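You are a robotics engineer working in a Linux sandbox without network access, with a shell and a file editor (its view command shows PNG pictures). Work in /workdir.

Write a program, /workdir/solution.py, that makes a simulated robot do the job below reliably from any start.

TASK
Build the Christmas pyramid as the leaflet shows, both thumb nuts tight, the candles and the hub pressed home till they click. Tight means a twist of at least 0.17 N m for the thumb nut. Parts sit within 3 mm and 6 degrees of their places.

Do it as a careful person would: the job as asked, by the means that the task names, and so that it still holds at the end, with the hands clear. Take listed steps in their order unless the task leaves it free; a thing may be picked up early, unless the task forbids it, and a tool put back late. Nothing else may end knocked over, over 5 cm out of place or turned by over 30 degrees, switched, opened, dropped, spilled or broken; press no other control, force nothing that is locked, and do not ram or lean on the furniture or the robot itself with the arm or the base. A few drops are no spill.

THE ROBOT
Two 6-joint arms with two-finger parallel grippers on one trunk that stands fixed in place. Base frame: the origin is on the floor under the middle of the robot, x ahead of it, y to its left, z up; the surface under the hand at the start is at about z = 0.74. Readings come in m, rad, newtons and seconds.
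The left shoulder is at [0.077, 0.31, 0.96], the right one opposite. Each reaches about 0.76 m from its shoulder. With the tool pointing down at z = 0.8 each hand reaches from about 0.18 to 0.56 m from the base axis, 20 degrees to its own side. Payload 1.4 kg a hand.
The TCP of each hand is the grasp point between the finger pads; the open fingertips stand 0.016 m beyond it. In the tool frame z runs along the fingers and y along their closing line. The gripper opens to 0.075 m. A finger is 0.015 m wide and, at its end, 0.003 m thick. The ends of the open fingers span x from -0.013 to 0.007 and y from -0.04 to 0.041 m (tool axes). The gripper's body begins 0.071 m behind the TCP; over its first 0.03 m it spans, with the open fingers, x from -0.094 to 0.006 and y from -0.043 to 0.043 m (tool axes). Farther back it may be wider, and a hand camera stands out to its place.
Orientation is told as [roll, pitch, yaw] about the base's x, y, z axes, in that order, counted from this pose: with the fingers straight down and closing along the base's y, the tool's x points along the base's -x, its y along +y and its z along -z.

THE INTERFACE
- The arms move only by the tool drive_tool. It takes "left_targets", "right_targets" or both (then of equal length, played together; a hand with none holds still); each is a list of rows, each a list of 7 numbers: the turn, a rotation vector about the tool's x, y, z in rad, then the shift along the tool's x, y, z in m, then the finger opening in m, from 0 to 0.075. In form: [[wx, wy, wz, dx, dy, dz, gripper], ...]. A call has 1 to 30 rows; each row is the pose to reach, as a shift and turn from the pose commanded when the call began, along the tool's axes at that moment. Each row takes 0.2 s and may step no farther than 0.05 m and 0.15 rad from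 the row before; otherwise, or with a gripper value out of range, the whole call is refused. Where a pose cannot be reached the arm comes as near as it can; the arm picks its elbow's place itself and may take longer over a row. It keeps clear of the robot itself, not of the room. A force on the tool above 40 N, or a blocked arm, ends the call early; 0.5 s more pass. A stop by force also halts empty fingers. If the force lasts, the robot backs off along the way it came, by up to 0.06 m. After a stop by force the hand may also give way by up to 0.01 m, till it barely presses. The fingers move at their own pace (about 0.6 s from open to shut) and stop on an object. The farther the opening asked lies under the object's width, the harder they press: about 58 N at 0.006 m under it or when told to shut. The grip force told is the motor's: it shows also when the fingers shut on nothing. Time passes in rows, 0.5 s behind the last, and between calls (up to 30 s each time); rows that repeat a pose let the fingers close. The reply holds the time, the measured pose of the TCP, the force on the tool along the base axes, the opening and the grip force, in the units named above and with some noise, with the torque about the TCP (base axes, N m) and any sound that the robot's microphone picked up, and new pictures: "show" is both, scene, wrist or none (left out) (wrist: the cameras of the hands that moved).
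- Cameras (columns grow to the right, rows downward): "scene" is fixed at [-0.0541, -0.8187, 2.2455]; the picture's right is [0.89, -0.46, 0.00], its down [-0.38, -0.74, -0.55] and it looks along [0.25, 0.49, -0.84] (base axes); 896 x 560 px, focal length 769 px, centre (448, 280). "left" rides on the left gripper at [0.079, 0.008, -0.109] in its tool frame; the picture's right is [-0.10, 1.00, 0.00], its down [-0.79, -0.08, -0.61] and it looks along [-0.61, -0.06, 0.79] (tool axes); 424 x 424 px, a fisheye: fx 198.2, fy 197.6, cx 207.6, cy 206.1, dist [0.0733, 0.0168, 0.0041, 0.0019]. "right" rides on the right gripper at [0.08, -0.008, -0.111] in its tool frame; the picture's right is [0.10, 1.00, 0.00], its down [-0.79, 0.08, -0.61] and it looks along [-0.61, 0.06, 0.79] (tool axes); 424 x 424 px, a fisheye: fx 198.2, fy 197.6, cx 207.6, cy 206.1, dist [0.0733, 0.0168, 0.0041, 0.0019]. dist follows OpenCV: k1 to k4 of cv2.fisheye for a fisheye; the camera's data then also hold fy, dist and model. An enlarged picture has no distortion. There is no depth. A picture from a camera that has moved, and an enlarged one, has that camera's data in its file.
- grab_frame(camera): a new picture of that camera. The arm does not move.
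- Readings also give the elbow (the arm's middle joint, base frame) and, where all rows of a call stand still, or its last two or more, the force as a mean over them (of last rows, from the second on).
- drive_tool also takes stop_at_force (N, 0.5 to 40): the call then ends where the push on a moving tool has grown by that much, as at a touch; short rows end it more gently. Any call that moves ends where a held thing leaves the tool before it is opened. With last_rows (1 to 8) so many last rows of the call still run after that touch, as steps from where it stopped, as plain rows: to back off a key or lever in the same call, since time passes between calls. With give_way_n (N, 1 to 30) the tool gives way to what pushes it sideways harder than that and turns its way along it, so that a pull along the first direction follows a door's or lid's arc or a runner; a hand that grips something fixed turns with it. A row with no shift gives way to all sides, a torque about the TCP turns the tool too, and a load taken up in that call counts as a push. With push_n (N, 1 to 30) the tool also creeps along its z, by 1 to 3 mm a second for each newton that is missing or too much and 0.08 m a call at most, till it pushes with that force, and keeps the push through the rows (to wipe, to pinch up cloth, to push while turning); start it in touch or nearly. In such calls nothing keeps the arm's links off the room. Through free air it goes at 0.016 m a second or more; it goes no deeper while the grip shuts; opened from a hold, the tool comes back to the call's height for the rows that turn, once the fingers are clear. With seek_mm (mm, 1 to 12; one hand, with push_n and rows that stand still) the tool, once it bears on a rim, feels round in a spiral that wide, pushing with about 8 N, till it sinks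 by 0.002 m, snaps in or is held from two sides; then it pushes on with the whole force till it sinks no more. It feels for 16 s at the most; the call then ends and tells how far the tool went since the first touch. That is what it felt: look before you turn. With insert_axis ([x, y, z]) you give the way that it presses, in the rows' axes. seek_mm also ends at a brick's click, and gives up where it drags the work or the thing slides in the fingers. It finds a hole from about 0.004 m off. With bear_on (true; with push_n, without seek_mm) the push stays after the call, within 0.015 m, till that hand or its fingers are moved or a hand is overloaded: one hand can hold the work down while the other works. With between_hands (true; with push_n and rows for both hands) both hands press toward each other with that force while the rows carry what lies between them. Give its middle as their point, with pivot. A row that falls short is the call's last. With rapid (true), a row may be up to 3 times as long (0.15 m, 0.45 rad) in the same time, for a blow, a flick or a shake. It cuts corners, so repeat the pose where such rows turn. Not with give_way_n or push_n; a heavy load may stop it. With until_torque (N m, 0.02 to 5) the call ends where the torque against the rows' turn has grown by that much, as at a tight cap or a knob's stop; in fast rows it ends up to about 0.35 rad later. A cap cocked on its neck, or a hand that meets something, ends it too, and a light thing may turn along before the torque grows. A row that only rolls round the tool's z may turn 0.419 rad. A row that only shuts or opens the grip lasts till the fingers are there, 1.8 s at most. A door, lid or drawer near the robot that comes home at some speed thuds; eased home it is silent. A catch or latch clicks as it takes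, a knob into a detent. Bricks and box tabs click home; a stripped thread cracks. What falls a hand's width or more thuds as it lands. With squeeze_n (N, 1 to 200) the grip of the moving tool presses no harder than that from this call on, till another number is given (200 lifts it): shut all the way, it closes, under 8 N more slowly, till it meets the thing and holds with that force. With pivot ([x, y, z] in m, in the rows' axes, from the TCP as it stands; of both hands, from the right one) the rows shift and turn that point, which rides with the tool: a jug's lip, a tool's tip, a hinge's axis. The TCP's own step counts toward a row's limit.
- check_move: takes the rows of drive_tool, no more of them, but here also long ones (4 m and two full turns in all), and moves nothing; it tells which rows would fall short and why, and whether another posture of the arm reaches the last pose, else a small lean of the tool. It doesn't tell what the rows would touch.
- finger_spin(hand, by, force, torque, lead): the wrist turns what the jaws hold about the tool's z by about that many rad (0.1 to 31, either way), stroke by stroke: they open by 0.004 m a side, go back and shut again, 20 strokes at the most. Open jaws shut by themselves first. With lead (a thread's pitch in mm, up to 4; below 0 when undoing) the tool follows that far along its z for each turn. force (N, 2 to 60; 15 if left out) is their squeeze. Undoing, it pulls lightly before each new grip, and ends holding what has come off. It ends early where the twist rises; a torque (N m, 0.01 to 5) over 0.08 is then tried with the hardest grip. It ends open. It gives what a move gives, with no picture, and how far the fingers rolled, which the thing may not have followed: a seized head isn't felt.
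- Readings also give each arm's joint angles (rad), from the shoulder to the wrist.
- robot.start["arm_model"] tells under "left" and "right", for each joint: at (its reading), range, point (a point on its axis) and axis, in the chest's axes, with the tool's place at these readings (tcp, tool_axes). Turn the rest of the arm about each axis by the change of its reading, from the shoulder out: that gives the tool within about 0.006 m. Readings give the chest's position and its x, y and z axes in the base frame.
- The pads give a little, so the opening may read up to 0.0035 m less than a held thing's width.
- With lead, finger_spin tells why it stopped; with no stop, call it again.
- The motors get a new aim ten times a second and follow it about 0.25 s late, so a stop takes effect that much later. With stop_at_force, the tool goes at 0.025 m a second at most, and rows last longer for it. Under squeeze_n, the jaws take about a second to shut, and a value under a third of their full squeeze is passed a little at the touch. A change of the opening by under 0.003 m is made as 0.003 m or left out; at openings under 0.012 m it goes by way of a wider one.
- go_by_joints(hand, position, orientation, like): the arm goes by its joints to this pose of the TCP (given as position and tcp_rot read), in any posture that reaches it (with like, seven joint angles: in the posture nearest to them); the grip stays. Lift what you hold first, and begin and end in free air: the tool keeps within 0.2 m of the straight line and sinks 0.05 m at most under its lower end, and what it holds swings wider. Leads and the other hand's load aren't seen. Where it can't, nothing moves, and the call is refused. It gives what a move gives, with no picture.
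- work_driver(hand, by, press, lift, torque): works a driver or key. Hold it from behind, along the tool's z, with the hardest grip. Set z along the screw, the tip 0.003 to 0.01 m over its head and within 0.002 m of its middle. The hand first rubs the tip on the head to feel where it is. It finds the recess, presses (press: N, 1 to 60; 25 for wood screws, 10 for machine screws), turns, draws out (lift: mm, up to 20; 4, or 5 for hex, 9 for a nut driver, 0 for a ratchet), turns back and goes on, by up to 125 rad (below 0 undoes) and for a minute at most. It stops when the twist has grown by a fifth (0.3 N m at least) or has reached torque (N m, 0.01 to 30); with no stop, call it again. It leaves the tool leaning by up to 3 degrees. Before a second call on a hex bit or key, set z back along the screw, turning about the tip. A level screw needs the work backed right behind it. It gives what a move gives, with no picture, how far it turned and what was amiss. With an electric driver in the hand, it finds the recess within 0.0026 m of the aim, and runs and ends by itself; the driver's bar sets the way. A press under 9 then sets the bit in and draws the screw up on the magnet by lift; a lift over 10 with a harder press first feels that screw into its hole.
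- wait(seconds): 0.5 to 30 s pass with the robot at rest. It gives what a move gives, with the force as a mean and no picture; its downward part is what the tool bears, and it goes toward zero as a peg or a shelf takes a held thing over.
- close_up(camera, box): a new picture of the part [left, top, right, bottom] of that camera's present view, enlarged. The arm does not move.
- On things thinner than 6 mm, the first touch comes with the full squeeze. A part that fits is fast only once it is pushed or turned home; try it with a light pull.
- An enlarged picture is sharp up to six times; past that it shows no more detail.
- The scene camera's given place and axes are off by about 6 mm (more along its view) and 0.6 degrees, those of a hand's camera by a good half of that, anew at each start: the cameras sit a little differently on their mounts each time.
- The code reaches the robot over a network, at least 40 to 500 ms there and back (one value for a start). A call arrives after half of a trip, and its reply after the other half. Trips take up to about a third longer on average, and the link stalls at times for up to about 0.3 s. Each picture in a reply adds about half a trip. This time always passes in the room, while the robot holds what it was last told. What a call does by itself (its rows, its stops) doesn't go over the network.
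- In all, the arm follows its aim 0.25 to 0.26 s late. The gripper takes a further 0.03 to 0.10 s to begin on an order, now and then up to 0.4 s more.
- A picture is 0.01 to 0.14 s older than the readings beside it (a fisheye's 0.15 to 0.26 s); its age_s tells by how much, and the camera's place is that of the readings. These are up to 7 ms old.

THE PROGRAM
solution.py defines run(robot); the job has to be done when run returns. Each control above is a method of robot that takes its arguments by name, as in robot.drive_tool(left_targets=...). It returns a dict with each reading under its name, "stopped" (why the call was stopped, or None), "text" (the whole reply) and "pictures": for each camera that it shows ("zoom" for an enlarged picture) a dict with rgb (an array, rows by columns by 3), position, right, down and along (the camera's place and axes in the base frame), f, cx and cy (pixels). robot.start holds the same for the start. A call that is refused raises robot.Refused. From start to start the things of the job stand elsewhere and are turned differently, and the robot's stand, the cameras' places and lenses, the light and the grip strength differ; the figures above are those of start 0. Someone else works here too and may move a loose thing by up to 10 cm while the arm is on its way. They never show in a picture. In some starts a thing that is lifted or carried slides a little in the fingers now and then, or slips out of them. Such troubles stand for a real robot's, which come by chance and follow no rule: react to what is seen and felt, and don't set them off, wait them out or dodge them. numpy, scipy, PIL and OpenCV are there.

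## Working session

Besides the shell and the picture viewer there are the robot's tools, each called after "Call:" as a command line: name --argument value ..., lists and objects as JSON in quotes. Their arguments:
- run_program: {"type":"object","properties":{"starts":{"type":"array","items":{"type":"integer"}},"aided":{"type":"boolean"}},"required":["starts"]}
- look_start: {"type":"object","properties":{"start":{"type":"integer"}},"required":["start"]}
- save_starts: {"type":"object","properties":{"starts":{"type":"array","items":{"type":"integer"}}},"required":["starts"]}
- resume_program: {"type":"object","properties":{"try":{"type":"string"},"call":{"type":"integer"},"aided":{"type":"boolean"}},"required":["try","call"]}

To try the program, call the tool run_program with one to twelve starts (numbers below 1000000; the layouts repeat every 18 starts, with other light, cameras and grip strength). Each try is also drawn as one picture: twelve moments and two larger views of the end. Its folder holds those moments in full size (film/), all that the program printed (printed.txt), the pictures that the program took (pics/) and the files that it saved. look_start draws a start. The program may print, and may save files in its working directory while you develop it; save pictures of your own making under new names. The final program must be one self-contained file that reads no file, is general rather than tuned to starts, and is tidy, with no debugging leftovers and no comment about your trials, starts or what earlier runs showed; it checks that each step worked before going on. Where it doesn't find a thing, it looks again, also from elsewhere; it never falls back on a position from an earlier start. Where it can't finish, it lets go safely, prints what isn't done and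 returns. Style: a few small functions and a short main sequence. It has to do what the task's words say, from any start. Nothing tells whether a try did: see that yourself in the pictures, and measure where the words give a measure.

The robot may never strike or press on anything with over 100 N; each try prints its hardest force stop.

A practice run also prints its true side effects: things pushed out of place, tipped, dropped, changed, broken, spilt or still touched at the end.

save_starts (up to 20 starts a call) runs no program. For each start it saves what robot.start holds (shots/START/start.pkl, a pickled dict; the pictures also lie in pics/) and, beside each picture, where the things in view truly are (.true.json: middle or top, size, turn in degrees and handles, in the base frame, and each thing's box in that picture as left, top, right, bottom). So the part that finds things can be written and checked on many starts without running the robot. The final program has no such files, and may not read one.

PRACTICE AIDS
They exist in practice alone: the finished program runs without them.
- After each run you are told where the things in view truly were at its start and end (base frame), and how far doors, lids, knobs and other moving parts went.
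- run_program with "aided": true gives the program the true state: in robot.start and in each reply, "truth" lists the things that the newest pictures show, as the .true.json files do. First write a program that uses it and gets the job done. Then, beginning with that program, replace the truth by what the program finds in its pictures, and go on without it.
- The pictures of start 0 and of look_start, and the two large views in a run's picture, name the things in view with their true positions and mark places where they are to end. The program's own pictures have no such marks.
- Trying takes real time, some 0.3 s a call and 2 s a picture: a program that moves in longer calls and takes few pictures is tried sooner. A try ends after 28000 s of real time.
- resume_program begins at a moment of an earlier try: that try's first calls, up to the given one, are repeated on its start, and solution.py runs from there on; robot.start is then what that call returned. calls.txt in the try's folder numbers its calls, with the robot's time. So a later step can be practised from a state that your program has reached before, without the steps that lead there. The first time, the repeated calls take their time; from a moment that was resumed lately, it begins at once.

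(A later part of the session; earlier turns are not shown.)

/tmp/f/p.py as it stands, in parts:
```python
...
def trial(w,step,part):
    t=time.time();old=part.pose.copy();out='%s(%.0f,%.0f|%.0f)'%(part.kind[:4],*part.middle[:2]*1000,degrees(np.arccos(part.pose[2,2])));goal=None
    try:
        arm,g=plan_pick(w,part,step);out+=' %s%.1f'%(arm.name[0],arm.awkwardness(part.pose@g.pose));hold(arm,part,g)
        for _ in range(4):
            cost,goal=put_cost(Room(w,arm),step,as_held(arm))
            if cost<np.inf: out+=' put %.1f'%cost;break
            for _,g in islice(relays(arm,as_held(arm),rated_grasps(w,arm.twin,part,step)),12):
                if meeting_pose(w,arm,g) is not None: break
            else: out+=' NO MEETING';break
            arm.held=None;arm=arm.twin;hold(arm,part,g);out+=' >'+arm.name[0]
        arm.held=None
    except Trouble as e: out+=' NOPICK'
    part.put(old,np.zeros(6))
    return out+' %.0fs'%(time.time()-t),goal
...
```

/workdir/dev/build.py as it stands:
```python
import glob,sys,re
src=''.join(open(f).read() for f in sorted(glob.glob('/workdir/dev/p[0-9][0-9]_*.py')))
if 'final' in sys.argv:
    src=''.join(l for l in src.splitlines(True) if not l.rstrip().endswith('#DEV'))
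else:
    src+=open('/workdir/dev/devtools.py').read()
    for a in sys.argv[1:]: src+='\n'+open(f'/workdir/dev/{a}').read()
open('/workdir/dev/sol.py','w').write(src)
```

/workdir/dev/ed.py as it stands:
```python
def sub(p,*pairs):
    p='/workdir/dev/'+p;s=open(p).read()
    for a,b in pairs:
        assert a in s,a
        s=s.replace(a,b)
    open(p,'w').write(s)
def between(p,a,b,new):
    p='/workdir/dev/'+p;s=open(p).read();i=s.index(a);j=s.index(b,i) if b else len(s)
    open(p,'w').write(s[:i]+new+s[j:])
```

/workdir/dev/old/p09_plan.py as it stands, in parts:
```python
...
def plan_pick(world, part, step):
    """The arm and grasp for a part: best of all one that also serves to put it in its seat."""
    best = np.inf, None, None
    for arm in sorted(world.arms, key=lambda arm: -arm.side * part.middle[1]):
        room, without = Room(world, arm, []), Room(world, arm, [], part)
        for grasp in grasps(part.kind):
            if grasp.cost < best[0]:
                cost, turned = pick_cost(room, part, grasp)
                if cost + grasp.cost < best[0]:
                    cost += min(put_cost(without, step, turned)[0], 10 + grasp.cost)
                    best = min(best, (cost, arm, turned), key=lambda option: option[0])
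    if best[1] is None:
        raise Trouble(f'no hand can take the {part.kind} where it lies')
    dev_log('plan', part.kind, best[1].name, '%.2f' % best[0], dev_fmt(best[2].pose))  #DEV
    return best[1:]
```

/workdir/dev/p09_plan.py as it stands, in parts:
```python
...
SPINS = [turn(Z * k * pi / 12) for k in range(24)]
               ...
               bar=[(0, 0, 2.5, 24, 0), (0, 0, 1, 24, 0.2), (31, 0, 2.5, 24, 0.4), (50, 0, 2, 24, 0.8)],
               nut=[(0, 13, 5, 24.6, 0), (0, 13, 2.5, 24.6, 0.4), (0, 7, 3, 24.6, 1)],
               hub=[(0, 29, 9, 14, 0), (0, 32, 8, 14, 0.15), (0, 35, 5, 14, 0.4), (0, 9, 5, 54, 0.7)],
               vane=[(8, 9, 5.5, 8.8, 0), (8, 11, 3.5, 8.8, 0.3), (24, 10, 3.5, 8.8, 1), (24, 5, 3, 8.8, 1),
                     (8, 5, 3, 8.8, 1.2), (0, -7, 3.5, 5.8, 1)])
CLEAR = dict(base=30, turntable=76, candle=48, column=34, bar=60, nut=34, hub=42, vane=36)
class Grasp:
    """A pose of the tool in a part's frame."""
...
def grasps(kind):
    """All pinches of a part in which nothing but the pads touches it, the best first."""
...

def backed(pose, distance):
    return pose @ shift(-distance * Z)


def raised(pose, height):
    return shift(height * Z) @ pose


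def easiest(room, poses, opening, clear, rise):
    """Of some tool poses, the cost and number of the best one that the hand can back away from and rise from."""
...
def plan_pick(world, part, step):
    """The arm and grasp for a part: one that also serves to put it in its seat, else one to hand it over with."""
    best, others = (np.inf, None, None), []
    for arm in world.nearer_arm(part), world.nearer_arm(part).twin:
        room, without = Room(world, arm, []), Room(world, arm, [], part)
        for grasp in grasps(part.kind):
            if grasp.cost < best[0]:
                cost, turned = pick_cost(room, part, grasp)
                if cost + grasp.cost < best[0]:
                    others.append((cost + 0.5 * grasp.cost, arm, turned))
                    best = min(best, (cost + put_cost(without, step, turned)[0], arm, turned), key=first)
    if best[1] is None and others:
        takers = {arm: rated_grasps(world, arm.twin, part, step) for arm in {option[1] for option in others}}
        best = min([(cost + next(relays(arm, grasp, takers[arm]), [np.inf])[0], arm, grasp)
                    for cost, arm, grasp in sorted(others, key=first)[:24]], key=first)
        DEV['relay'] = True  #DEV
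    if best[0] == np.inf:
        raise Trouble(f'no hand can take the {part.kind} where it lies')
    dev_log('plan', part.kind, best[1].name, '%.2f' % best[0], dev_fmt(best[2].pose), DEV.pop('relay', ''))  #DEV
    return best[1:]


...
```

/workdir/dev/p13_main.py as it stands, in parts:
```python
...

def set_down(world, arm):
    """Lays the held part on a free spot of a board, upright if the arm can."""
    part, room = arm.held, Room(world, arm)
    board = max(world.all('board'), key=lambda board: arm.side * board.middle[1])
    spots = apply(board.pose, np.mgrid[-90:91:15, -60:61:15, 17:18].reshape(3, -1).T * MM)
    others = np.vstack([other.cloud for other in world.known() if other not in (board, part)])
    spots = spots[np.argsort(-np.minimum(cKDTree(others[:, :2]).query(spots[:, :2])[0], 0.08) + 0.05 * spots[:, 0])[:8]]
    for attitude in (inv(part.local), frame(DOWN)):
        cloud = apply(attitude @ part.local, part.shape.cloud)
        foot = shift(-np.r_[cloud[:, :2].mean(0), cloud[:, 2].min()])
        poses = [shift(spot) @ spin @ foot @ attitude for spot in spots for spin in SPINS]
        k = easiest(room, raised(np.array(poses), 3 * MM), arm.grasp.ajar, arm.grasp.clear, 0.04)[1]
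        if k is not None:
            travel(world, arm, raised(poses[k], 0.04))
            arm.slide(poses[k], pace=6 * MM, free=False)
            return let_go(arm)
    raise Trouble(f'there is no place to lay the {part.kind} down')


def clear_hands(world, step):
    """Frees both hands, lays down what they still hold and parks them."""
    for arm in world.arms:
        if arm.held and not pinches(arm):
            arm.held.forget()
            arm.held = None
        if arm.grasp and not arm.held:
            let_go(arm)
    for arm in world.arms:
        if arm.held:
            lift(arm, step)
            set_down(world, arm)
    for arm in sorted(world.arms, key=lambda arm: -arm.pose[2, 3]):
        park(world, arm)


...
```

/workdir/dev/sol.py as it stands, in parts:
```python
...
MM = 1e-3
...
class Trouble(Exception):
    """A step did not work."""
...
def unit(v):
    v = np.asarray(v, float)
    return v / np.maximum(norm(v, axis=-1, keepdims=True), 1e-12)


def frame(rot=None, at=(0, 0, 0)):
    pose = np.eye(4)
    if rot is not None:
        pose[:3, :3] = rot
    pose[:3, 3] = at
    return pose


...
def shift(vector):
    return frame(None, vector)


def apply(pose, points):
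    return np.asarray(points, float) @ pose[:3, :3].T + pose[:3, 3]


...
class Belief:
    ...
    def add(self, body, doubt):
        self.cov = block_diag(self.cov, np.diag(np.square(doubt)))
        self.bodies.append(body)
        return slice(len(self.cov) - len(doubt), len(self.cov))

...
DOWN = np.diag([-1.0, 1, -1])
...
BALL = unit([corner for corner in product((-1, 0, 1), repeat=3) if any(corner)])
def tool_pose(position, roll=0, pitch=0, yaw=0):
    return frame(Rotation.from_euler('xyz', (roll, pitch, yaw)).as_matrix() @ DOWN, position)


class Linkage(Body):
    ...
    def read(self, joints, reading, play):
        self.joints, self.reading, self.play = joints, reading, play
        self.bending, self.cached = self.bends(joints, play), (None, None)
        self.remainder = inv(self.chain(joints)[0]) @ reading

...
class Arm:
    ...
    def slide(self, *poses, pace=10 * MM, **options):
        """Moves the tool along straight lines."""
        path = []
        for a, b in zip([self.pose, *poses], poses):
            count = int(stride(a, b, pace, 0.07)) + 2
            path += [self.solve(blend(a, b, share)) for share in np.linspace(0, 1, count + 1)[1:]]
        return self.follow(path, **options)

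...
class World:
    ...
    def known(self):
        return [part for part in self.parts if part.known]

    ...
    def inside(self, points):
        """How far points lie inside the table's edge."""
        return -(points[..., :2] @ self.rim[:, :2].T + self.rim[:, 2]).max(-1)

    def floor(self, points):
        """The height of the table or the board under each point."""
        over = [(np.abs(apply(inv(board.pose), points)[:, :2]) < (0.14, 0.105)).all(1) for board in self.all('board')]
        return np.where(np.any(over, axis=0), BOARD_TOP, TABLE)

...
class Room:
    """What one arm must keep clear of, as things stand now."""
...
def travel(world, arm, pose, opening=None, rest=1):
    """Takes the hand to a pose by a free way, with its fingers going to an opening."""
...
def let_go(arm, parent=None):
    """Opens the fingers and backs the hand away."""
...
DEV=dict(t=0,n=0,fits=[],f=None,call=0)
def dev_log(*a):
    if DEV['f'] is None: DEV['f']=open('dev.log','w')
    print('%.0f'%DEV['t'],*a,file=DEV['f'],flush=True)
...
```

```bash
cd /workdir/dev; export PYTHONPATH=$PYTHONPATH:/workdir/dev; python3 - <<'E'
from ed import *
sub('p09_plan.py',(", (0, 7, 3, 24.6, 1)],","],"),("(8, 11, 3.5, 8.8, 0.3), (24, 10, 3.5, 8.8, 1), (24, 5, 3, 8.8, 1),\n                     (8, 5, 3, 8.8, 1.2)",
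"(8, 11, 3.5, 8.8, 0.3), (8, 13, 2.5, 8.8, 0.7), (24, 10, 3.5, 8.8, 1),\n                     (24, 5, 3, 8.8, 1), (8, 5, 3, 8.8, 1.2)"),
("def backed(pose, distance):",'''def rough_grasps(part):
    """Level pinches of a nut whichever way it lies, for it is nearly a ball."""
    return [Grasp('nut', inv(part.pose) @ backed(tool_pose(part.middle, 0, pitch, yaw), 0.012), 0.026, 0.004, 9)
            for pitch, yaw in product(radians((-35, -45)), radians(range(-60, 61, 20))) if part.kind == 'nut']


def backed(pose, distance):'''),
("        for grasp in grasps(part.kind):\n            if grasp.cost < best[0]:","        for grasp in grasps(part.kind) + rough_grasps(part):\n            if grasp.cost < best[0]:"),
("[np.inf])[0], arm, grasp)","[20])[0], arm, grasp)"),
("    if best[1] is None and others:","    if best[0] > 9 and others:"),
("        best = min([(cost + next","        best = min([best] + [(cost + next"),
("                    for cost, arm, grasp in sorted(others","                             for cost, arm, grasp in sorted(others"),
("    if best[0] == np.inf:\n        raise Trouble(f'no hand","    if best[1] is None:\n        raise Trouble(f'no hand"))
between('p13_main.py',"def set_down(world, arm):","def clear_hands(",'''def free_spots(world, arm):
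    """Level places on the table or a board, in easy reach and far from other things."""
    spots = np.mgrid[0.25:0.6:0.02, -0.56:0.57:0.02, 0:1].reshape(3, -1).T
    spots[:, 2] = world.floor(spots)
    uneven = np.any([world.floor(spots + 0.045 * way) != spots[:, 2] for way in BALL], axis=0)
    things = np.vstack([part.cloud[:, :2] for part in world.known() if part is not arm.held and part.kind != 'board'])
    room = np.minimum(cKDTree(things).query(spots[:, :2])[0], world.inside(spots) - 0.03).clip(None, 0.08)
    reach = norm((spots - arm.linkage.shoulder)[:, :2], axis=1)
    return spots[np.argsort(uneven + 0.2 * np.abs(reach - 0.36) - room)[:8]]


def set_down(world, arm):
    """Lays the held part on a free spot: upright if the arm can, else with its top towards the robot."""
    part, room, spots = arm.held, Room(world, arm), free_spots(world, arm)
    for attitude, limit in (inv(part.local), 1), (arm.pose, 0.1), (arm.pose, 1), (frame(DOWN), 1):
        cloud = apply(attitude @ part.local, part.shape.cloud)
        foot = shift(-np.r_[cloud[:, :2].mean(0), cloud[:, 2].min() - MM])
        poses = np.array([shift(spot) @ spin @ foot @ attitude for spot in spots for spin in SPINS])
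        poses = poses[(poses @ part.local)[:, :2, 2] @ unit((spots[0] - arm.linkage.shoulder)[:2]) <= limit]
        k = easiest(room, poses, arm.grasp.ajar, arm.grasp.clear, 0.04)[1]
        if k is not None:
            dev_log('SET DOWN', part.kind, limit, (poses[k] @ part.local)[:3].T.ravel())  #DEV
            travel(world, arm, raised(poses[k], 0.04))
            arm.slide(poses[k], pace=6 * MM, free=False)
            return let_go(arm)
    raise Trouble(f'there is no place to lay the {part.kind} down')


''')
E
python3 build.py; cd /tmp/f; python3 - <<'E'
s=open('p.py').read().replace("else: out+=' NO MEETING';break","else: out+=' NO MEETING %s'%(free_spots(w,arm)[0]*1000);break")
open('p.py','w').write(s)
E
(cd A; python3 ../p.py 1 6 7 17 > ../a.txt 2>&1) & (cd B; python3 ../p.py 0 16 13 > ../b.txt 2>&1); wait; cat a.txt b.txt
```

```text
start 1 spot [362.   8.] base(542,30|0) r0.9 put 0.4 1s 
   vane(618,-177|11) r1.0 >l >r put 1.0 5s
start 6 spot [398.  64.] base(450,117|0) l0.2 put 0.1 1s 
   nut(631,-2|180) r0.5 >l put 0.1 2s 
   nut(631,-2|180) r0.5 >l put 0.1 2s 
   nut(669,-149|90) r0.6 NO MEETING [ 410. -320.  740.] 3s | r1.0 NO MEETING [ 410. -320.  740.] 4s | NOPICK 0s | r1.0 put 1.4 0s | r0.9 put 9.4 3s | r1.5 put 1.8 0s | NOPICK 0s 
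   nut(669,-149|90) NOPICK 0s
start 7 spot [410.   0.] base(499,36|0) l0.3 put 0.2 1s 
   nut(613,-48|90) r0.8 >l put 1.2 11s | l0.5 >r put 0.8 11s | l0.9 put 1.5 0s | l0.6 put 1.5 1s | r0.9 put 1.4 0s | r0.7 put 1.8 0s | r0.6 put 2.0 0s 
   nut(613,-48|90) r0.6 put 2.0 0s 
   nut(578,-380|90) r0.2 >l put 1.2 13s | r0.7 >l put 1.0 13s | r0.2 put 1.7 1s | r0.1 put 1.4 0s | r0.1 put 1.1 0s | r0.4 put 1.5 0s | r0.1 >l put 1.2 11s 
   nut(578,-380|90) r0.1 >l put 1.2 11s 
   vane(546,-168|5) r1.0 put 0.9 1s
start 17 spot [362. -16.] base(443,-3|0) r0.1 put 0.1 0s 
   nut(570,-121|137) r0.3 >l put 0.3 3s | r0.1 >l put 0.2 5s | r0.3 >l put 0.2 15s | r0.3 >l put 0.2 15s | r0.0 >l put 0.6 12s | r1.0 >l put 0.2 12s | r0.3 >l put 0.2 17s 
   nut(570,-121|137) r0.3 >l put 0.2 17s
start 0 spot [358. -20.] base(419,25|0) l0.1 put 0.1 2s 
   nut(629,-142|90) r0.7 >l put 1.4 11s | r0.8 >l put 1.0 9s | r1.5 put 2.0 0s | r0.6 put 1.0 0s | r0.6 put 1.4 0s | r0.6 put 1.8 0s | r0.4 >l put 1.2 14s 
   nut(629,-142|90) r0.4 >l put 1.2 14s
start 16 spot [390.  40.] base(482,81|0) l0.4 put 0.1 1s 
   nut(667,-77|90) r1.4 NO MEETING [ 410. -340.  740.] 4s | r1.0 NO MEETING [ 410. -340.  740.] 5s | r1.0 NO MEETING [ 410. -340.  740.] 3s | r0.9 put 1.9 0s | r0.7 NO MEETING [ 410. -340.  740.] 2s | r0.8 put 9.3 2s | r0.8 >l put 1.7 3s 
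   nut(667,-77|90) r0.8 >l put 1.7 3s
start 13 spot [330. -56.] base(437,-75|0) r0.0 put 0.1 0s 
   nut(489,-156|90) r0.1 >l put 0.7 16s | r0.1 >l put 0.8 16s | r0.3 put 1.5 1s | r0.1 put 1.5 0s | r0.0 put 1.4 0s | r0.2 put 1.4 0s | r0.4 put 1.5 1s 
   nut(489,-156|90) r0.4 put 1.5 1s 
   vane(231,-237|163) r0.3 >l put 0.5 4s
```

```bash
cd /workdir; df -h . | tail -1; du -sh runs runs/030_start10; cd dev; python3 build.py && cp sol.py ../solution.py; python3 - <<'E'
import ast,builtins,sys
src=open('sol.py').read();t=ast.parse(src)
import symtable
def walk(tab,out):
    for s in tab.get_symbols():
        if s.is_global() and s.is_referenced(): out.add(s.get_name())
    for c in tab.get_children(): walk(c,out)
tab=symtable.symtable(src,'s','exec');out=set();walk(tab,out)
defined={s.get_name() for s in tab.get_symbols() if s.is_assigned() or s.is_imported()}
print('undefined',out-defined-set(dir(builtins)));print('unused',defined-out)
E
```

```text
/dev/vda        252G  4.2G   78G   6% /
2.0G	runs
undefined set()
unused {'dev_start', 'dev_seed', 'time', 'dev_load', 'run'}
```

Call:
run_program --starts '[36,37,38,39,42,43,44,45,49,50,52,53]'

```text
start 36: the program ran to its end; ended at 1510 s after 822 calls; force stops 0; side effects: none; picture: runs/033_start36/film.png
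truly, at the start (base frame, m): pyramid base middle [0.41, 0.026, 0.802], turned -72.0 degrees; turntable middle [0.487, 0.307, 0.813], turned -88.0 degrees; column middle [0.452, 0.201, 0.789], turned -88.0 degrees; column middle [0.518, 0.203, 0.789], turned -88.0 degrees; cross bar middle [0.34, 0.38, 0.757], turned 150.0 degrees; vane middle [0.312, -0.223, 0.762], turned -84.0 degrees; vane middle [0.323, -0.325, 0.762], turned -84.0 degrees; vane middle [0.38, -0.216, 0.762], turned -84.0 degrees; vane middle [0.39, -0.318, 0.762], turned -84.0 degrees; vane middle [0.474, -0.17, 0.762], turned -99.0 degrees; vane middle [0.458, -0.311, 0.762], turned -84.0 degrees; thumb nut middle [0.54, -0.233, 0.768], turned -49.0 degrees; battery candle middle [0.378, 0.299, 0.776], turned -88.0 degrees; thumb nut middle [0.62, -0.136, 0.752], turned 39.0 degrees; battery candle middle [0.38, 0.219, 0.776], turned -88.0 degrees; vane hub middle [0.528, -0.309, 0.781], turned -84.0 degrees
truly, at the end (base frame, m): pyramid base middle [0.352, -0.017, 0.802], turned -104.0 degrees; turntable middle [0.353, -0.018, 0.825], turned 16.0 degrees; column middle [0.367, 0.043, 0.799], turned -143.0 degrees; column middle [0.338, -0.078, 0.799], turned -163.0 degrees; cross bar middle [0.353, -0.017, 0.847], turned 77.0 degrees; vane middle [0.366, 0.041, 0.903], turned 77.0 degrees; vane middle [0.339, -0.077, 0.903], turned -103.0 degrees; vane middle [0.309, 0.024, 0.903], turned 137.0 degrees; vane middle [0.397, -0.059, 0.903], turned -43.0 degrees; vane middle [0.411, 0.0, 0.903], turned 17.0 degrees; vane middle [0.295, -0.035, 0.903], turned -163.0 degrees; thumb nut middle [0.367, 0.043, 0.864], turned 130.0 degrees; battery candle middle [0.413, -0.032, 0.791],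 turned -139.0 degrees; thumb nut middle [0.338, -0.078, 0.864], turned 92.0 degrees; battery candle middle [0.292, -0.002, 0.791], turned 111.0 degrees; vane hub middle [0.353, -0.018, 0.905], turned 137.0 degrees
The pyramid is built.

start 37: the program ran to its end; ended at 1651 s after 885 calls; force stops 0; side effects: none; picture: runs/033_start37/film.png
truly, at the start (base frame, m): pyramid base middle [0.529, 0.034, 0.802], turned -25.0 degrees; turntable middle [0.551, 0.395, 0.806], turned -36.0 degrees; column middle [0.513, 0.199, 0.789], turned -91.0 degrees; cross bar middle [0.355, 0.276, 0.761], turned -68.0 degrees; vane middle [0.349, -0.17, 0.762], turned -90.0 degrees; vane middle [0.607, -0.171, 0.75], turned 81.0 degrees; vane middle [0.417, -0.17, 0.762], turned -90.0 degrees; vane middle [0.417, -0.272, 0.762], turned -90.0 degrees; vane middle [0.476, -0.133, 0.762], turned -76.0 degrees; vane middle [0.485, -0.272, 0.762], turned -90.0 degrees; thumb nut middle [0.353, -0.261, 0.768], turned -106.0 degrees; battery candle middle [0.443, 0.3, 0.776], turned -91.0 degrees; thumb nut middle [0.547, -0.172, 0.768], turned -2.0 degrees; battery candle middle [0.441, 0.22, 0.776], turned -91.0 degrees; vane hub middle [0.583, -0.309, 0.781], turned -121.0 degrees; parts board middle [0.455, -0.22, 0.748], turned -90.0 degrees
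truly, at the end (base frame, m): pyramid base middle [0.346, 0.005, 0.802], turned -97.0 degrees; turntable middle [0.346, 0.005, 0.825], turned 54.0 degrees; column middle [0.353, 0.066, 0.799], turned -119.0 degrees; column middle [0.339, -0.056, 0.799], turned -102.0 degrees; cross bar middle [0.346, 0.006, 0.847], turned -97.0 degrees; vane middle [0.335, 0.065, 0.903], turned 101.0 degrees; vane middle [0.289, 0.025, 0.903], turned 161.0 degrees; vane middle [0.403, -0.015, 0.903], turned -19.0 degrees; vane middle [0.357, -0.054, 0.903], turned -79.0 degrees; vane middle [0.392, 0.044, 0.903], turned 41.0 degrees; vane middle [0.3, -0.035, 0.903], turned -139.0 degrees; thumb nut middle [0.354, 0.066, 0.864], turned 89.0 degrees; battery candle middle [0.408, -0.003, 0.791], turned -131.0 degrees; thumb nut middle [0.339, -0.057, 0.864], turned 155.0 degrees; battery candle middle [0.285, 0.012, 0.791], turned -131.0 degrees; vane hub middle [0.346, 0.005, 0.905], turned 101.0 degrees
Setback: the left hand was stopped: stopped in row 1 (right hand): the held thing left the tool; the commanded pose is now the measured one.
Setback: the vane cannot be handed over.
The pyramid is built.

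start 38: the program ran to its end; ended at 1630 s after 906 calls; force stops 0; side effects: none; picture: runs/033_start38/film.png
truly, at the start (base frame, m): pyramid base middle [0.443, 0.043, 0.802], turned 10.0 degrees; turntable middle [0.467, 0.394, 0.807], turned 151.0 degrees; column middle [0.497, 0.2, 0.789], turned -90.0 degrees; column middle [0.563, 0.2, 0.789], turned -90.0 degrees; cross bar middle [0.331, 0.296, 0.761], turned 73.0 degrees; vane middle [0.318, -0.081, 0.751], turned -167.0 degrees; vane middle [0.349, -0.272, 0.762], turned -90.0 degrees; vane middle [0.417, -0.17, 0.762], turned -90.0 degrees; vane middle [0.417, -0.272, 0.762], turned -90.0 degrees; vane middle [0.485, -0.17, 0.762], turned -90.0 degrees; vane middle [0.485, -0.272, 0.762], turned -90.0 degrees; thumb nut middle [0.584, -0.035, 0.753], turned -2.0 degrees; battery candle middle [0.425, 0.3, 0.776], turned -90.0 degrees; thumb nut middle [0.591, -0.209, 0.768], turned -73.0 degrees; battery candle middle [0.425, 0.22, 0.776], turned -90.0 degrees; vane hub middle [0.612, -0.308, 0.775], turned 115.0 degrees
truly, at the end (base frame, m): pyramid base middle [0.358, 0.028, 0.802], turned -101.0 degrees; turntable middle [0.358, 0.028, 0.825], turned 172.0 degrees; column middle [0.37, 0.089, 0.799], turned -112.0 degrees; column middle [0.347, -0.033, 0.799], turned -137.0 degrees; cross bar middle [0.358, 0.028, 0.847], turned -101.0 degrees; vane middle [0.413, 0.053, 0.903], turned 24.0 degrees; vane middle [0.407, -0.007, 0.903], turned -36.0 degrees; vane middle [0.309, 0.063, 0.903], turned 144.0 degrees; vane middle [0.352, -0.032, 0.903], turned -96.0 degrees; vane middle [0.364, 0.088, 0.903], turned 84.0 degrees; vane middle [0.303, 0.003,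 0.903], turned -156.0 degrees; thumb nut middle [0.346, -0.033, 0.864], turned 148.0 degrees; battery candle middle [0.419, 0.016, 0.791], turned -30.0 degrees; thumb nut middle [0.37, 0.089, 0.864], turned 110.0 degrees; battery candle middle [0.297, 0.04, 0.791], turned 142.0 degrees; vane hub middle [0.358, 0.028, 0.905], turned 24.0 degrees
Setback: the right hand was stopped: stopped in row 14 (right hand): the arm was blocked; the commanded pose is now the measured one.
The pyramid is built.

start 39: the program ran to its end; ended at 1425 s after 799 calls; force stops 0; side effects: none; picture: runs/033_start39/film.png
truly, at the start (base frame, m): pyramid base middle [0.418, 0.012, 0.802], turned -91.0 degrees; turntable middle [0.535, 0.305, 0.813], turned -90.0 degrees; column middle [0.497, 0.2, 0.789], turned -90.0 degrees; column middle [0.563, 0.2, 0.789], turned -90.0 degrees; cross bar middle [0.331, 0.363, 0.761], turned -76.0 degrees; vane middle [0.338, -0.137, 0.762], turned -112.0 degrees; vane middle [0.334, -0.273, 0.762], turned -96.0 degrees; vane middle [0.412, -0.178, 0.762], turned -96.0 degrees; vane middle [0.402, -0.28, 0.762], turned -96.0 degrees; vane middle [0.48, -0.185, 0.762], turned -96.0 degrees; vane middle [0.47, -0.287, 0.762], turned -96.0 degrees; thumb nut middle [0.541, -0.148, 0.768], turned -141.0 degrees; battery candle middle [0.425, 0.3, 0.776], turned -90.0 degrees; thumb nut middle [0.586, -0.209, 0.768], turned -104.0 degrees; battery candle middle [0.425, 0.22, 0.776], turned -90.0 degrees; vane hub middle [0.573, -0.314, 0.781], turned -110.0 degrees
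truly, at the end (base frame, m): pyramid base middle [0.348, 0.035, 0.802], turned -99.0 degrees; turntable middle [0.348, 0.034, 0.825], turned 109.0 degrees; column middle [0.358, 0.096, 0.799], turned -128.0 degrees; column middle [0.339, -0.026, 0.799], turned -121.0 degrees; cross bar middle [0.348, 0.035, 0.847], turned -99.0 degrees; vane middle [0.303, 0.075, 0.903], turned 137.0 degrees; vane middle [0.393, -0.006, 0.903], turned -43.0 degrees; vane middle [0.361, 0.093, 0.903], turned 77.0 degrees; vane middle [0.335, -0.025, 0.903], turned -103.0 degrees; vane middle [0.406, 0.052, 0.903], turned 17.0 degrees; vane middle [0.29, 0.016, 0.903], turned -163.0 degrees; thumb nut middle [0.338, -0.027, 0.864], turned 29.0 degrees; battery candle middle [0.409, 0.025, 0.791], turned -137.0 degrees; thumb nut middle [0.358, 0.096, 0.864], turned 94.0 degrees; battery candle middle [0.287, 0.045, 0.791], turned 137.0 degrees; vane hub middle [0.348, 0.034, 0.905], turned -163.0 degrees
Setback: the left hand was stopped: stopped in row 1 (right hand): the held thing left the tool; the commanded pose is now the measured one.
The pyramid is built.

start 42: the program ran to its end; ended at 3112 s after 1958 calls; force stops 0; side effects: none; picture: runs/033_start42/film.png
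truly, at the start (base frame, m): pyramid base middle [0.452, 0.12, 0.802], turned 150.0 degrees; turntable middle [0.573, 0.396, 0.813], turned -90.0 degrees; column middle [0.536, 0.291, 0.789], turned -90.0 degrees; column middle [0.602, 0.291, 0.789], turned -90.0 degrees; cross bar middle [0.391, 0.458, 0.76], turned 69.0 degrees; vane middle [0.397, -0.075, 0.762], turned -94.0 degrees; vane middle [0.39, -0.177, 0.762], turned -94.0 degrees; vane middle [0.465, -0.08, 0.762], turned -94.0 degrees; vane middle [0.458, -0.181, 0.762], turned -94.0 degrees; vane middle [0.533, -0.084, 0.762], turned -94.0 degrees; vane middle [0.525, -0.186, 0.762], turned -94.0 degrees; thumb nut middle [0.632, 0.004, 0.752], turned -37.0 degrees; battery candle middle [0.463, 0.39, 0.776], turned -90.0 degrees; thumb nut middle [0.672, -0.141, 0.752], turned 54.0 degrees; battery candle middle [0.464, 0.31, 0.776], turned -90.0 degrees; vane hub middle [0.652, -0.192, 0.775], turned -165.0 degrees
truly, at the end (base frame, m): pyramid base middle [0.376, 0.072, 0.802], turned 89.0 degrees; turntable middle [0.376, 0.071, 0.825], turned 57.0 degrees; column middle [0.377, 0.133, 0.799], turned -123.0 degrees; column middle [0.375, 0.01, 0.799], turned -109.0 degrees; cross bar middle [0.375, 0.072, 0.847], turned -91.0 degrees; vane middle [0.355, -0.076, 0.762], turned -96.0 degrees; vane middle [0.427, 0.039, 0.903], turned -33.0 degrees; vane middle [0.379, 0.132, 0.903], turned 87.0 degrees; vane middle [0.373, 0.011, 0.903], turned -93.0 degrees; vane middle [0.43, 0.099, 0.903], turned 27.0 degrees; vane middle [0.48, -0.192, 0.762], turned -96.0 degrees; thumb nut middle [0.375, 0.01, 0.864], turned -64.0 degrees; battery candle middle [0.438, 0.071, 0.791], turned -128.0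 degrees; thumb nut middle [0.377, 0.134, 0.864], turned -83.0 degrees; battery candle middle [0.314, 0.073, 0.791], turned 124.0 degrees; vane hub middle [0.376, 0.071, 0.905], turned 87.0 degrees
Setback: the nut is not seen where it should be.
Setback: the nut is not seen where it should be.
Setback: the right hand was stopped: stopped in row 1 (left hand): the held thing left the tool; the commanded pose is now the measured one.
Setback: the left hand was stopped: stopped in row 1 (right hand): the held thing left the tool; the commanded pose is now the measured one.
Setback: the right hand was stopped: stopped in row 11 (right hand): the arm was blocked; the commanded pose is now the measured one.
Setback: the right hand was stopped: out of reach.
Setback: the vane does not go in.
Setback: a base is not found.
Setback: the right hand was stopped: out of reach.
Setback: the right hand was stopped: out of reach.
Setback: a base is not found.
Setback: a base is not found.
Setback: a base is not found.
Setback: a base is not found.
Setback: a base is not found.
Setback: a base is not found.
Not done: base, vane

start 43: the program ran to its end; ended at 1771 s after 1004 calls; force stops 0; side effects: none; picture: runs/033_start43/film.png
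truly, at the start (base frame, m): pyramid base middle [0.489, 0.033, 0.802], turned 96.0 degrees; turntable middle [0.589, 0.304, 0.813], turned -88.0 degrees; column middle [0.555, 0.198, 0.789], turned -88.0 degrees; column middle [0.621, 0.201, 0.789], turned -88.0 degrees; cross bar middle [0.408, 0.253, 0.761], turned -88.0 degrees; vane middle [0.379, -0.15, 0.762], turned -83.0 degrees; vane middle [0.368, -0.28, 0.754], turned -17.0 degrees; vane middle [0.467, -0.17, 0.762], turned -90.0 degrees; vane middle [0.467, -0.272, 0.762], turned -90.0 degrees; vane middle [0.535, -0.17, 0.762], turned -90.0 degrees; vane middle [0.535, -0.272, 0.762], turned -90.0 degrees; thumb nut middle [0.602, -0.051, 0.752], turned 180.0 degrees; battery candle middle [0.48, 0.295, 0.776], turned -88.0 degrees; thumb nut middle [0.565, -0.381, 0.753], turned 118.0 degrees; battery candle middle [0.483, 0.215, 0.776], turned -88.0 degrees; vane hub middle [0.641, -0.197, 0.781], turned -28.0 degrees
truly, at the end (base frame, m): pyramid base middle [0.399, 0.0, 0.802], turned 77.0 degrees; turntable middle [0.399, 0.0, 0.825], turned 18.0 degrees; column middle [0.413, 0.061, 0.799], turned -111.0 degrees; column middle [0.386, -0.061, 0.799], turned -122.0 degrees; cross bar middle [0.4, 0.001, 0.847], turned 78.0 degrees; vane middle [0.46, 0.004, 0.903], turned 4.0 degrees; vane middle [0.433, -0.05, 0.903], turned -56.0 degrees; vane middle [0.426, 0.054, 0.903], turned 64.0 degrees; vane middle [0.339, -0.003, 0.903], turned -176.0 degrees; vane middle [0.366, 0.051, 0.903], turned 124.0 degrees; vane middle [0.372, -0.054, 0.903], turned -117.0 degrees; thumb nut middle [0.413, 0.061, 0.864], turned 62.0 degrees; battery candle middle [0.46, -0.013, 0.791], turned -169.0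 degrees; thumb nut middle [0.386, -0.06, 0.864], turned -77.0 degrees; battery candle middle [0.339, 0.014, 0.791], turned 39.0 degrees; vane hub middle [0.399, 0.0, 0.905], turned -176.0 degrees
Setback: the left hand was stopped: stopped in row 1 (right hand): the held thing left the tool; the commanded pose is now the measured one.
Setback: the nut is not where it was.
Setback: the right hand was stopped: stopped in row 11 (right hand): the arm was blocked; the commanded pose is now the measured one.
The pyramid is built.

start 44: the program ran to its end; ended at 2113 s after 1164 calls; force stops 0; side effects: none; picture: runs/033_start44/film.png
truly, at the start (base frame, m): pyramid base middle [0.415, 0.01, 0.802], turned 126.0 degrees; turntable middle [0.565, 0.392, 0.807], turned 79.0 degrees; column middle [0.497, 0.2, 0.789], turned -90.0 degrees; column middle [0.563, 0.2, 0.789], turned -90.0 degrees; cross bar middle [0.344, 0.323, 0.761], turned -105.0 degrees; vane middle [0.31, -0.167, 0.754], turned 10.0 degrees; vane middle [0.337, -0.289, 0.762], turned -92.0 degrees; vane middle [0.409, -0.19, 0.762], turned -92.0 degrees; vane middle [0.405, -0.292, 0.762], turned -92.0 degrees; vane middle [0.477, -0.193, 0.762], turned -92.0 degrees; vane middle [0.473, -0.295, 0.762], turned -92.0 degrees; thumb nut middle [0.542, -0.143, 0.768], turned 49.0 degrees; battery candle middle [0.425, 0.3, 0.776], turned -90.0 degrees; thumb nut middle [0.546, -0.245, 0.768], turned -90.0 degrees; battery candle middle [0.425, 0.22, 0.776], turned -90.0 degrees; vane hub middle [0.56, -0.311, 0.781], turned -23.0 degrees
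truly, at the end (base frame, m): pyramid base middle [0.373, -0.036, 0.802], turned 102.0 degrees; turntable middle [0.373, -0.037, 0.825], turned -123.0 degrees; column middle [0.36, 0.024, 0.799], turned -102.0 degrees; column middle [0.387, -0.097, 0.799], turned -88.0 degrees; cross bar middle [0.373, -0.036, 0.847], turned 103.0 degrees; vane middle [0.31, -0.167, 0.754], turned 10.0 degrees; vane middle [0.313, -0.033, 0.903], turned 177.0 degrees; vane middle [0.433, -0.04, 0.903], turned -3.0 degrees; vane middle [0.346, 0.018, 0.903], turned 117.0 degrees; vane middle [0.406, 0.014, 0.903], turned 57.0 degrees; vane middle [0.4, -0.091, 0.903], turned -63.0 degrees; thumb nut middle [0.36, 0.024, 0.864], turned -125.0 degrees; battery candle middle [0.434, -0.024, 0.791], turned -109.0 degrees; thumb nut middle [0.386, -0.097, 0.864], turned 93.0 degrees; battery candle middle [0.313, -0.049, 0.791], turned 152.0 degrees; vane hub middle [0.373, -0.037, 0.905], turned -123.0 degrees
Setback: the column is not seen where it should be.
Setback: the left hand was stopped: out of reach.
Setback: the left hand was stopped: out of reach.
Setback: the left hand was stopped: out of reach.
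Setback: the left hand was stopped: out of reach.
Setback: the left hand was stopped: out of reach.
Setback: the left hand was stopped: out of reach.
Setback: it found no way there; nothing moved.
Setback: it found no way there; nothing moved.
Setback: it found no way there; nothing moved.
Setback: it found no way there; nothing moved.
Setback: it found no way there; nothing moved.
Not done: base, vane

start 45: the program ran to its end; ended at 1629 s after 1044 calls; force stops 0; side effects: none; picture: runs/033_start45/film.png
truly, at the start (base frame, m): pyramid base middle [0.478, 0.098, 0.802], turned 94.0 degrees; turntable middle [0.535, 0.355, 0.813], turned -90.0 degrees; column middle [0.497, 0.25, 0.789], turned -90.0 degrees; column middle [0.563, 0.25, 0.789], turned -90.0 degrees; cross bar middle [0.367, 0.43, 0.758], turned 73.0 degrees; vane middle [0.349, -0.116, 0.762], turned -91.0 degrees; vane middle [0.329, -0.305, 0.751], turned 14.0 degrees; vane middle [0.417, -0.117, 0.762], turned -91.0 degrees; vane middle [0.415, -0.219, 0.762], turned -91.0 degrees; vane middle [0.485, -0.119, 0.762], turned -91.0 degrees; vane middle [0.483, -0.221, 0.762], turned -91.0 degrees; thumb nut middle [0.577, -0.116, 0.768], turned 141.0 degrees; battery candle middle [0.425, 0.35, 0.776], turned -90.0 degrees; thumb nut middle [0.558, -0.157, 0.768], turned -91.0 degrees; battery candle middle [0.425, 0.27, 0.776], turned -90.0 degrees; vane hub middle [0.553, -0.228, 0.781], turned -91.0 degrees
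truly, at the end (base frame, m): pyramid base middle [0.381, 0.022, 0.802], turned 79.0 degrees; turntable middle [0.381, 0.022, 0.825], turned 30.0 degrees; column middle [0.392, 0.082, 0.799], turned -125.0 degrees; column middle [0.37, -0.039, 0.799], turned -123.0 degrees; cross bar middle [0.38, 0.022, 0.847], turned -101.0 degrees; vane middle [0.396, 0.08, 0.903], turned 76.0 degrees; vane middle [0.424, -0.02, 0.903], turned -44.0 degrees; vane middle [0.337, 0.064, 0.903], turned 136.0 degrees; vane middle [0.366, -0.037, 0.903], turned -104.0 degrees; vane middle [0.439, 0.038, 0.903], turned 16.0 degrees; vane middle [0.322, 0.005, 0.903], turned -164.0 degrees; thumb nut middle [0.37, -0.039, 0.864], turned -58.0 degrees; battery candle middle [0.442, 0.01, 0.791], turned -39.0 degrees; thumb nut middle [0.392, 0.083, 0.864], turned 102.0 degrees; battery candle middle [0.32, 0.033, 0.791], turned 134.0 degrees; vane hub middle [0.381, 0.022, 0.905], turned 136.0 degrees
Setback: the column does not sit in its place.
Setback: the bar is not seen where it should be.
Setback: the right hand was stopped: stopped in row 1 (left hand): the held thing left the tool; the commanded pose is now the measured one.
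Setback: the left hand was stopped: stopped in row 1 (right hand): the held thing left the tool; the commanded pose is now the measured one.
The pyramid is built.

start 49: the program ran to its end; ended at 2892 s after 1643 calls; force stops 0; side effects: none; picture: runs/033_start49/film.png
truly, at the start (base frame, m): pyramid base middle [0.436, -0.073, 0.802], turned -82.0 degrees; turntable middle [0.463, 0.201, 0.813], turned -89.0 degrees; column middle [0.427, 0.095, 0.789], turned -89.0 degrees; column middle [0.493, 0.096, 0.789], turned -89.0 degrees; cross bar middle [0.315, 0.253, 0.761], turned -178.0 degrees; vane middle [0.232, -0.234, 0.751], turned -100.0 degrees; vane middle [0.269, -0.35, 0.754], turned -4.0 degrees; vane middle [0.367, -0.27, 0.762], turned -90.0 degrees; vane middle [0.367, -0.372, 0.762], turned -90.0 degrees; vane middle [0.435, -0.27, 0.762], turned -90.0 degrees; vane middle [0.435, -0.372, 0.762], turned -90.0 degrees; thumb nut middle [0.488, -0.153, 0.752], turned -1.0 degrees; battery candle middle [0.353, 0.194, 0.776], turned -89.0 degrees; thumb nut middle [0.508, -0.307, 0.768], turned -90.0 degrees; battery candle middle [0.354, 0.114, 0.776], turned -89.0 degrees; vane hub middle [0.519, -0.417, 0.781], turned 70.0 degrees
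truly, at the end (base frame, m): pyramid base middle [0.327, -0.056, 0.802], turned -115.0 degrees; turntable middle [0.327, -0.056, 0.825], turned 144.0 degrees; column middle [0.353, 0.0, 0.799], turned -137.0 degrees; column middle [0.3, -0.111, 0.799], turned -167.0 degrees; cross bar middle [0.327, -0.055, 0.847], turned 65.0 degrees; vane middle [0.317, 0.004, 0.903], turned 99.0 degrees; vane middle [0.28, -0.094, 0.903], turned -141.0 degrees; vane middle [0.373, -0.017, 0.903], turned 39.0 degrees; vane middle [0.337, -0.115, 0.903], turned -81.0 degrees; vane middle [0.27, -0.034, 0.903], turned 159.0 degrees; vane middle [0.383, -0.077, 0.903], turned -21.0 degrees; thumb nut middle [0.3, -0.112, 0.864], turned -45.0 degrees; battery candle middle [0.383, -0.082, 0.791], turned -111.0 degrees; battery candle middle [0.271, -0.029, 0.791], turned 174.0 degrees; vane hub middle [0.327, -0.056, 0.905], turned 99.0 degrees; parts board middle [0.405, -0.32, 0.748], turned -90.0 degrees
Setback: the left hand was stopped: out of reach.
Setback: the right hand was stopped: stopped in row 1 (left hand): the held thing left the tool; the commanded pose is now the measured one.
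Setback: the left hand was stopped: stopped in row 1 (right hand): the held thing left the tool; the commanded pose is now the measured one.
Setback: the left hand was stopped: stopped in row 1 (right hand): the held thing left the tool; the commanded pose is now the measured one.
Setback: the vane does not go in.
Setback: the right hand was stopped: out of reach.
Setback: the left hand was stopped: out of reach.
Setback: the left hand was stopped: out of reach.
Setback: a base is not found.
Setback: the left hand was stopped: out of reach.
Setback: the left hand was stopped: out of reach.
Setback: the left hand was stopped: out of reach.
Not done: base

start 50: the program ran to its end; ended at 1628 s after 924 calls; force stops 0; side effects: none; picture: runs/033_start50/film.png
truly, at the start (base frame, m): pyramid base middle [0.491, 0.032, 0.802], turned -10.0 degrees; turntable middle [0.61, 0.392, 0.807], turned -119.0 degrees; column middle [0.547, 0.2, 0.789], turned -90.0 degrees; column middle [0.613, 0.2, 0.789], turned -90.0 degrees; cross bar middle [0.392, 0.244, 0.761], turned -122.0 degrees; vane middle [0.398, -0.148, 0.762], turned -97.0 degrees; vane middle [0.386, -0.25, 0.762], turned -97.0 degrees; vane middle [0.465, -0.156, 0.762], turned -97.0 degrees; vane middle [0.453, -0.257, 0.762], turned -97.0 degrees; vane middle [0.533, -0.164, 0.762], turned -97.0 degrees; vane middle [0.521, -0.265, 0.762], turned -97.0 degrees; thumb nut middle [0.685, -0.155, 0.752], turned -7.0 degrees; battery candle middle [0.475, 0.3, 0.776], turned -90.0 degrees; thumb nut middle [0.596, -0.172, 0.768], turned -163.0 degrees; battery candle middle [0.475, 0.22, 0.776], turned -90.0 degrees; vane hub middle [0.642, -0.32, 0.775], turned 6.0 degrees
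truly, at the end (base frame, m): pyramid base middle [0.403, -0.004, 0.802], turned -107.0 degrees; turntable middle [0.403, -0.004, 0.825], turned -42.0 degrees; column middle [0.421, 0.055, 0.799], turned -116.0 degrees; column middle [0.385, -0.063, 0.799], turned -119.0 degrees; cross bar middle [0.404, -0.004, 0.847], turned 74.0 degrees; vane middle [0.44, -0.052, 0.903], turned -52.0 degrees; vane middle [0.366, 0.044, 0.903], turned 128.0 degrees; vane middle [0.463, 0.004, 0.903], turned 8.0 degrees; vane middle [0.343, -0.013, 0.903], turned -172.0 degrees; vane middle [0.426, 0.052, 0.903], turned 68.0 degrees; vane middle [0.381, -0.06, 0.903], turned -112.0 degrees; thumb nut middle [0.386, -0.063, 0.864], turned -145.0 degrees; battery candle middle [0.463, -0.022, 0.791], turned 174.0 degrees; thumb nut middle [0.421, 0.055, 0.864], turned 3.0 degrees; battery candle middle [0.344, 0.014, 0.791], turned 69.0 degrees; vane hub middle [0.403, -0.004, 0.905], turned -112.0 degrees
Setback: the left hand was stopped: stopped in row 1 (right hand): the held thing left the tool; the commanded pose is now the measured one.
Setback: the right hand was stopped: stopped in row 16 (right hand): the arm was blocked; the commanded pose is now the measured one.
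The pyramid is built.

start 52: the program ran to its end; ended at 1262 s after 772 calls; force stops 0; side effects: pyramid hub is still touched; picture: runs/033_start52/film.png
truly, at the start (base frame, m): pyramid base middle [0.49, 0.089, 0.802], turned -177.0 degrees; turntable middle [0.585, 0.405, 0.813], turned -90.0 degrees; column middle [0.547, 0.3, 0.789], turned -90.0 degrees; column middle [0.613, 0.3, 0.789], turned -90.0 degrees; cross bar middle [0.4, 0.424, 0.761], turned -67.0 degrees; vane middle [0.381, -0.099, 0.762], turned -87.0 degrees; vane middle [0.386, -0.201, 0.762], turned -87.0 degrees; vane middle [0.449, -0.096, 0.762], turned -87.0 degrees; vane middle [0.454, -0.198, 0.762], turned -87.0 degrees; vane middle [0.516, -0.092, 0.762], turned -87.0 degrees; vane middle [0.522, -0.194, 0.762], turned -87.0 degrees; thumb nut middle [0.679, -0.063, 0.753], turned 72.0 degrees; battery candle middle [0.475, 0.4, 0.776], turned -90.0 degrees; thumb nut middle [0.612, -0.128, 0.768], turned 74.0 degrees; battery candle middle [0.475, 0.32, 0.776], turned -90.0 degrees; vane hub middle [0.627, -0.226, 0.781], turned -140.0 degrees
truly, at the end (base frame, m): pyramid base middle [0.517, -0.378, 0.802], turned 163.0 degrees; turntable middle [0.519, -0.376, 0.834], turned 125.0 degrees; column middle [0.576, -0.396, 0.799], turned 132.0 degrees; column middle [0.457, -0.36, 0.799], turned 146.0 degrees; cross bar middle [0.518, -0.377, 0.847], turned 163.0 degrees; vane middle [0.335, -0.417, 0.762], turned -124.0 degrees; vane middle [0.278, -0.502, 0.762], turned -124.0 degrees; vane middle [0.391, -0.455, 0.762], turned -124.0 degrees; vane middle [0.334, -0.54, 0.762], turned -124.0 degrees; vane middle [0.447, -0.493, 0.762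], turned -124.0 degrees; thumb nut middle [0.576, -0.396, 0.864], turned 48.0 degrees; battery candle middle [0.499, -0.437, 0.791], turned 108.0 degrees; thumb nut middle [0.458, -0.36, 0.864], turned 145.0 degrees; battery candle middle [0.535, -0.318, 0.791], turned 1.0 degrees; vane hub middle [0.506, -0.382, 0.913], turned 172.0 degrees; parts board middle [0.395, -0.518, 0.748], turned -124.0 degrees
Setback: the column does not sit in its place.
Setback: the right hand was stopped: stopped in row 1 (left hand): the held thing left the tool; the commanded pose is now the measured one.
Setback: the left hand was stopped: stopped in row 1 (right hand): the held thing left the tool; the commanded pose is now the measured one.
Setback: the right hand was stopped: stopped in row 11 (right hand): the arm was blocked; the commanded pose is now the measured one.
Setback: the right hand was stopped: stopped in row 23 (right hand): the arm was blocked; the commanded pose is now the measured one.
Setback: the right hand was stopped: stopped in row 10 (right hand): the arm was blocked; the commanded pose is now the measured one.
Setback: the right hand was stopped: stopped in row 9 (right hand): the arm was blocked; the commanded pose is now the measured one.
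Setback: the right hand was stopped: stopped in row 28 (right hand): the arm was blocked; the commanded pose is now the measured one.
Setback: the right hand was stopped: stopped in row 10 (right hand): the arm was blocked; the commanded pose is now the measured one.
Not done: hub, vane

start 53: the program ran to its end; ended at 2026 s after 1176 calls; force stops 0; side effects: pyramid bridge is still touched; picture: runs/033_start53/film.png
truly, at the start (base frame, m): pyramid base middle [0.454, 0.009, 0.802], turned 112.0 degrees; turntable middle [0.509, 0.395, 0.807], turned 73.0 degrees; column middle [0.467, 0.201, 0.789], turned -89.0 degrees; column middle [0.533, 0.202, 0.789], turned -89.0 degrees; cross bar middle [0.321, 0.259, 0.761], turned -89.0 degrees; vane middle [0.302, -0.186, 0.762], turned -90.0 degrees; vane middle [0.303, -0.288, 0.762], turned -90.0 degrees; vane middle [0.37, -0.186, 0.762], turned -90.0 degrees; vane middle [0.371, -0.288, 0.762], turned -90.0 degrees; vane middle [0.438, -0.185, 0.762], turned -90.0 degrees; vane middle [0.439, -0.287, 0.762], turned -90.0 degrees; thumb nut middle [0.585, -0.103, 0.753], turned 133.0 degrees; battery candle middle [0.394, 0.3, 0.776], turned -89.0 degrees; thumb nut middle [0.498, -0.179, 0.768], turned 165.0 degrees; battery candle middle [0.395, 0.22, 0.776], turned -89.0 degrees; vane hub middle [0.564, -0.311, 0.776], turned -11.0 degrees
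truly, at the end (base frame, m): pyramid base middle [0.299, -0.415, 0.909], turned -25.0 degrees; turntable middle [0.309, -0.42, 0.929], turned -116.0 degrees; column middle [0.346, -0.437, 0.876], turned 131.0 degrees; column middle [0.248, -0.391, 0.937], turned 111.0 degrees; cross bar middle [0.319, -0.423, 0.948], turned 154.0 degrees; vane middle [0.299, -0.185, 0.762], turned -90.0 degrees; vane middle [0.299, -0.287, 0.762], turned -90.0 degrees; vane middle [0.367, -0.185, 0.762], turned -90.0 degrees; vane middle [0.367, -0.287, 0.762], turned -90.0 degrees; vane middle [0.435, -0.185, 0.762], turned -90.0 degrees; vane middle [0.432, -0.287, 0.762], turned -94.0 degrees; thumb nut middle [0.375, -0.451, 0.933], turned -138.0 degrees; battery candle middle [0.267, -0.468, 0.899], turned 116.0 degrees; thumb nut middle [0.277, -0.405, 0.994], turned 12.0 degrees; battery candle middle [0.32, -0.356, 0.9], turned 88.0 degrees; vane hub middle [0.563, -0.279, 0.775], turned -53.0 degrees
Setback: the right hand was stopped: stopped in row 1 (left hand): the held thing left the tool; the commanded pose is now the measured one.
Setback: the left hand was stopped: stopped in row 1 (right hand): the held thing left the tool; the commanded pose is now the measured one.
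Setback: the hub is not seen where it should be.
Setback: a base is not found.
Setback: a base is not found.
Setback: a base is not found.
Setback: a base is not found.
Setback: a base is not found.
Not done: base, hub, vane
```

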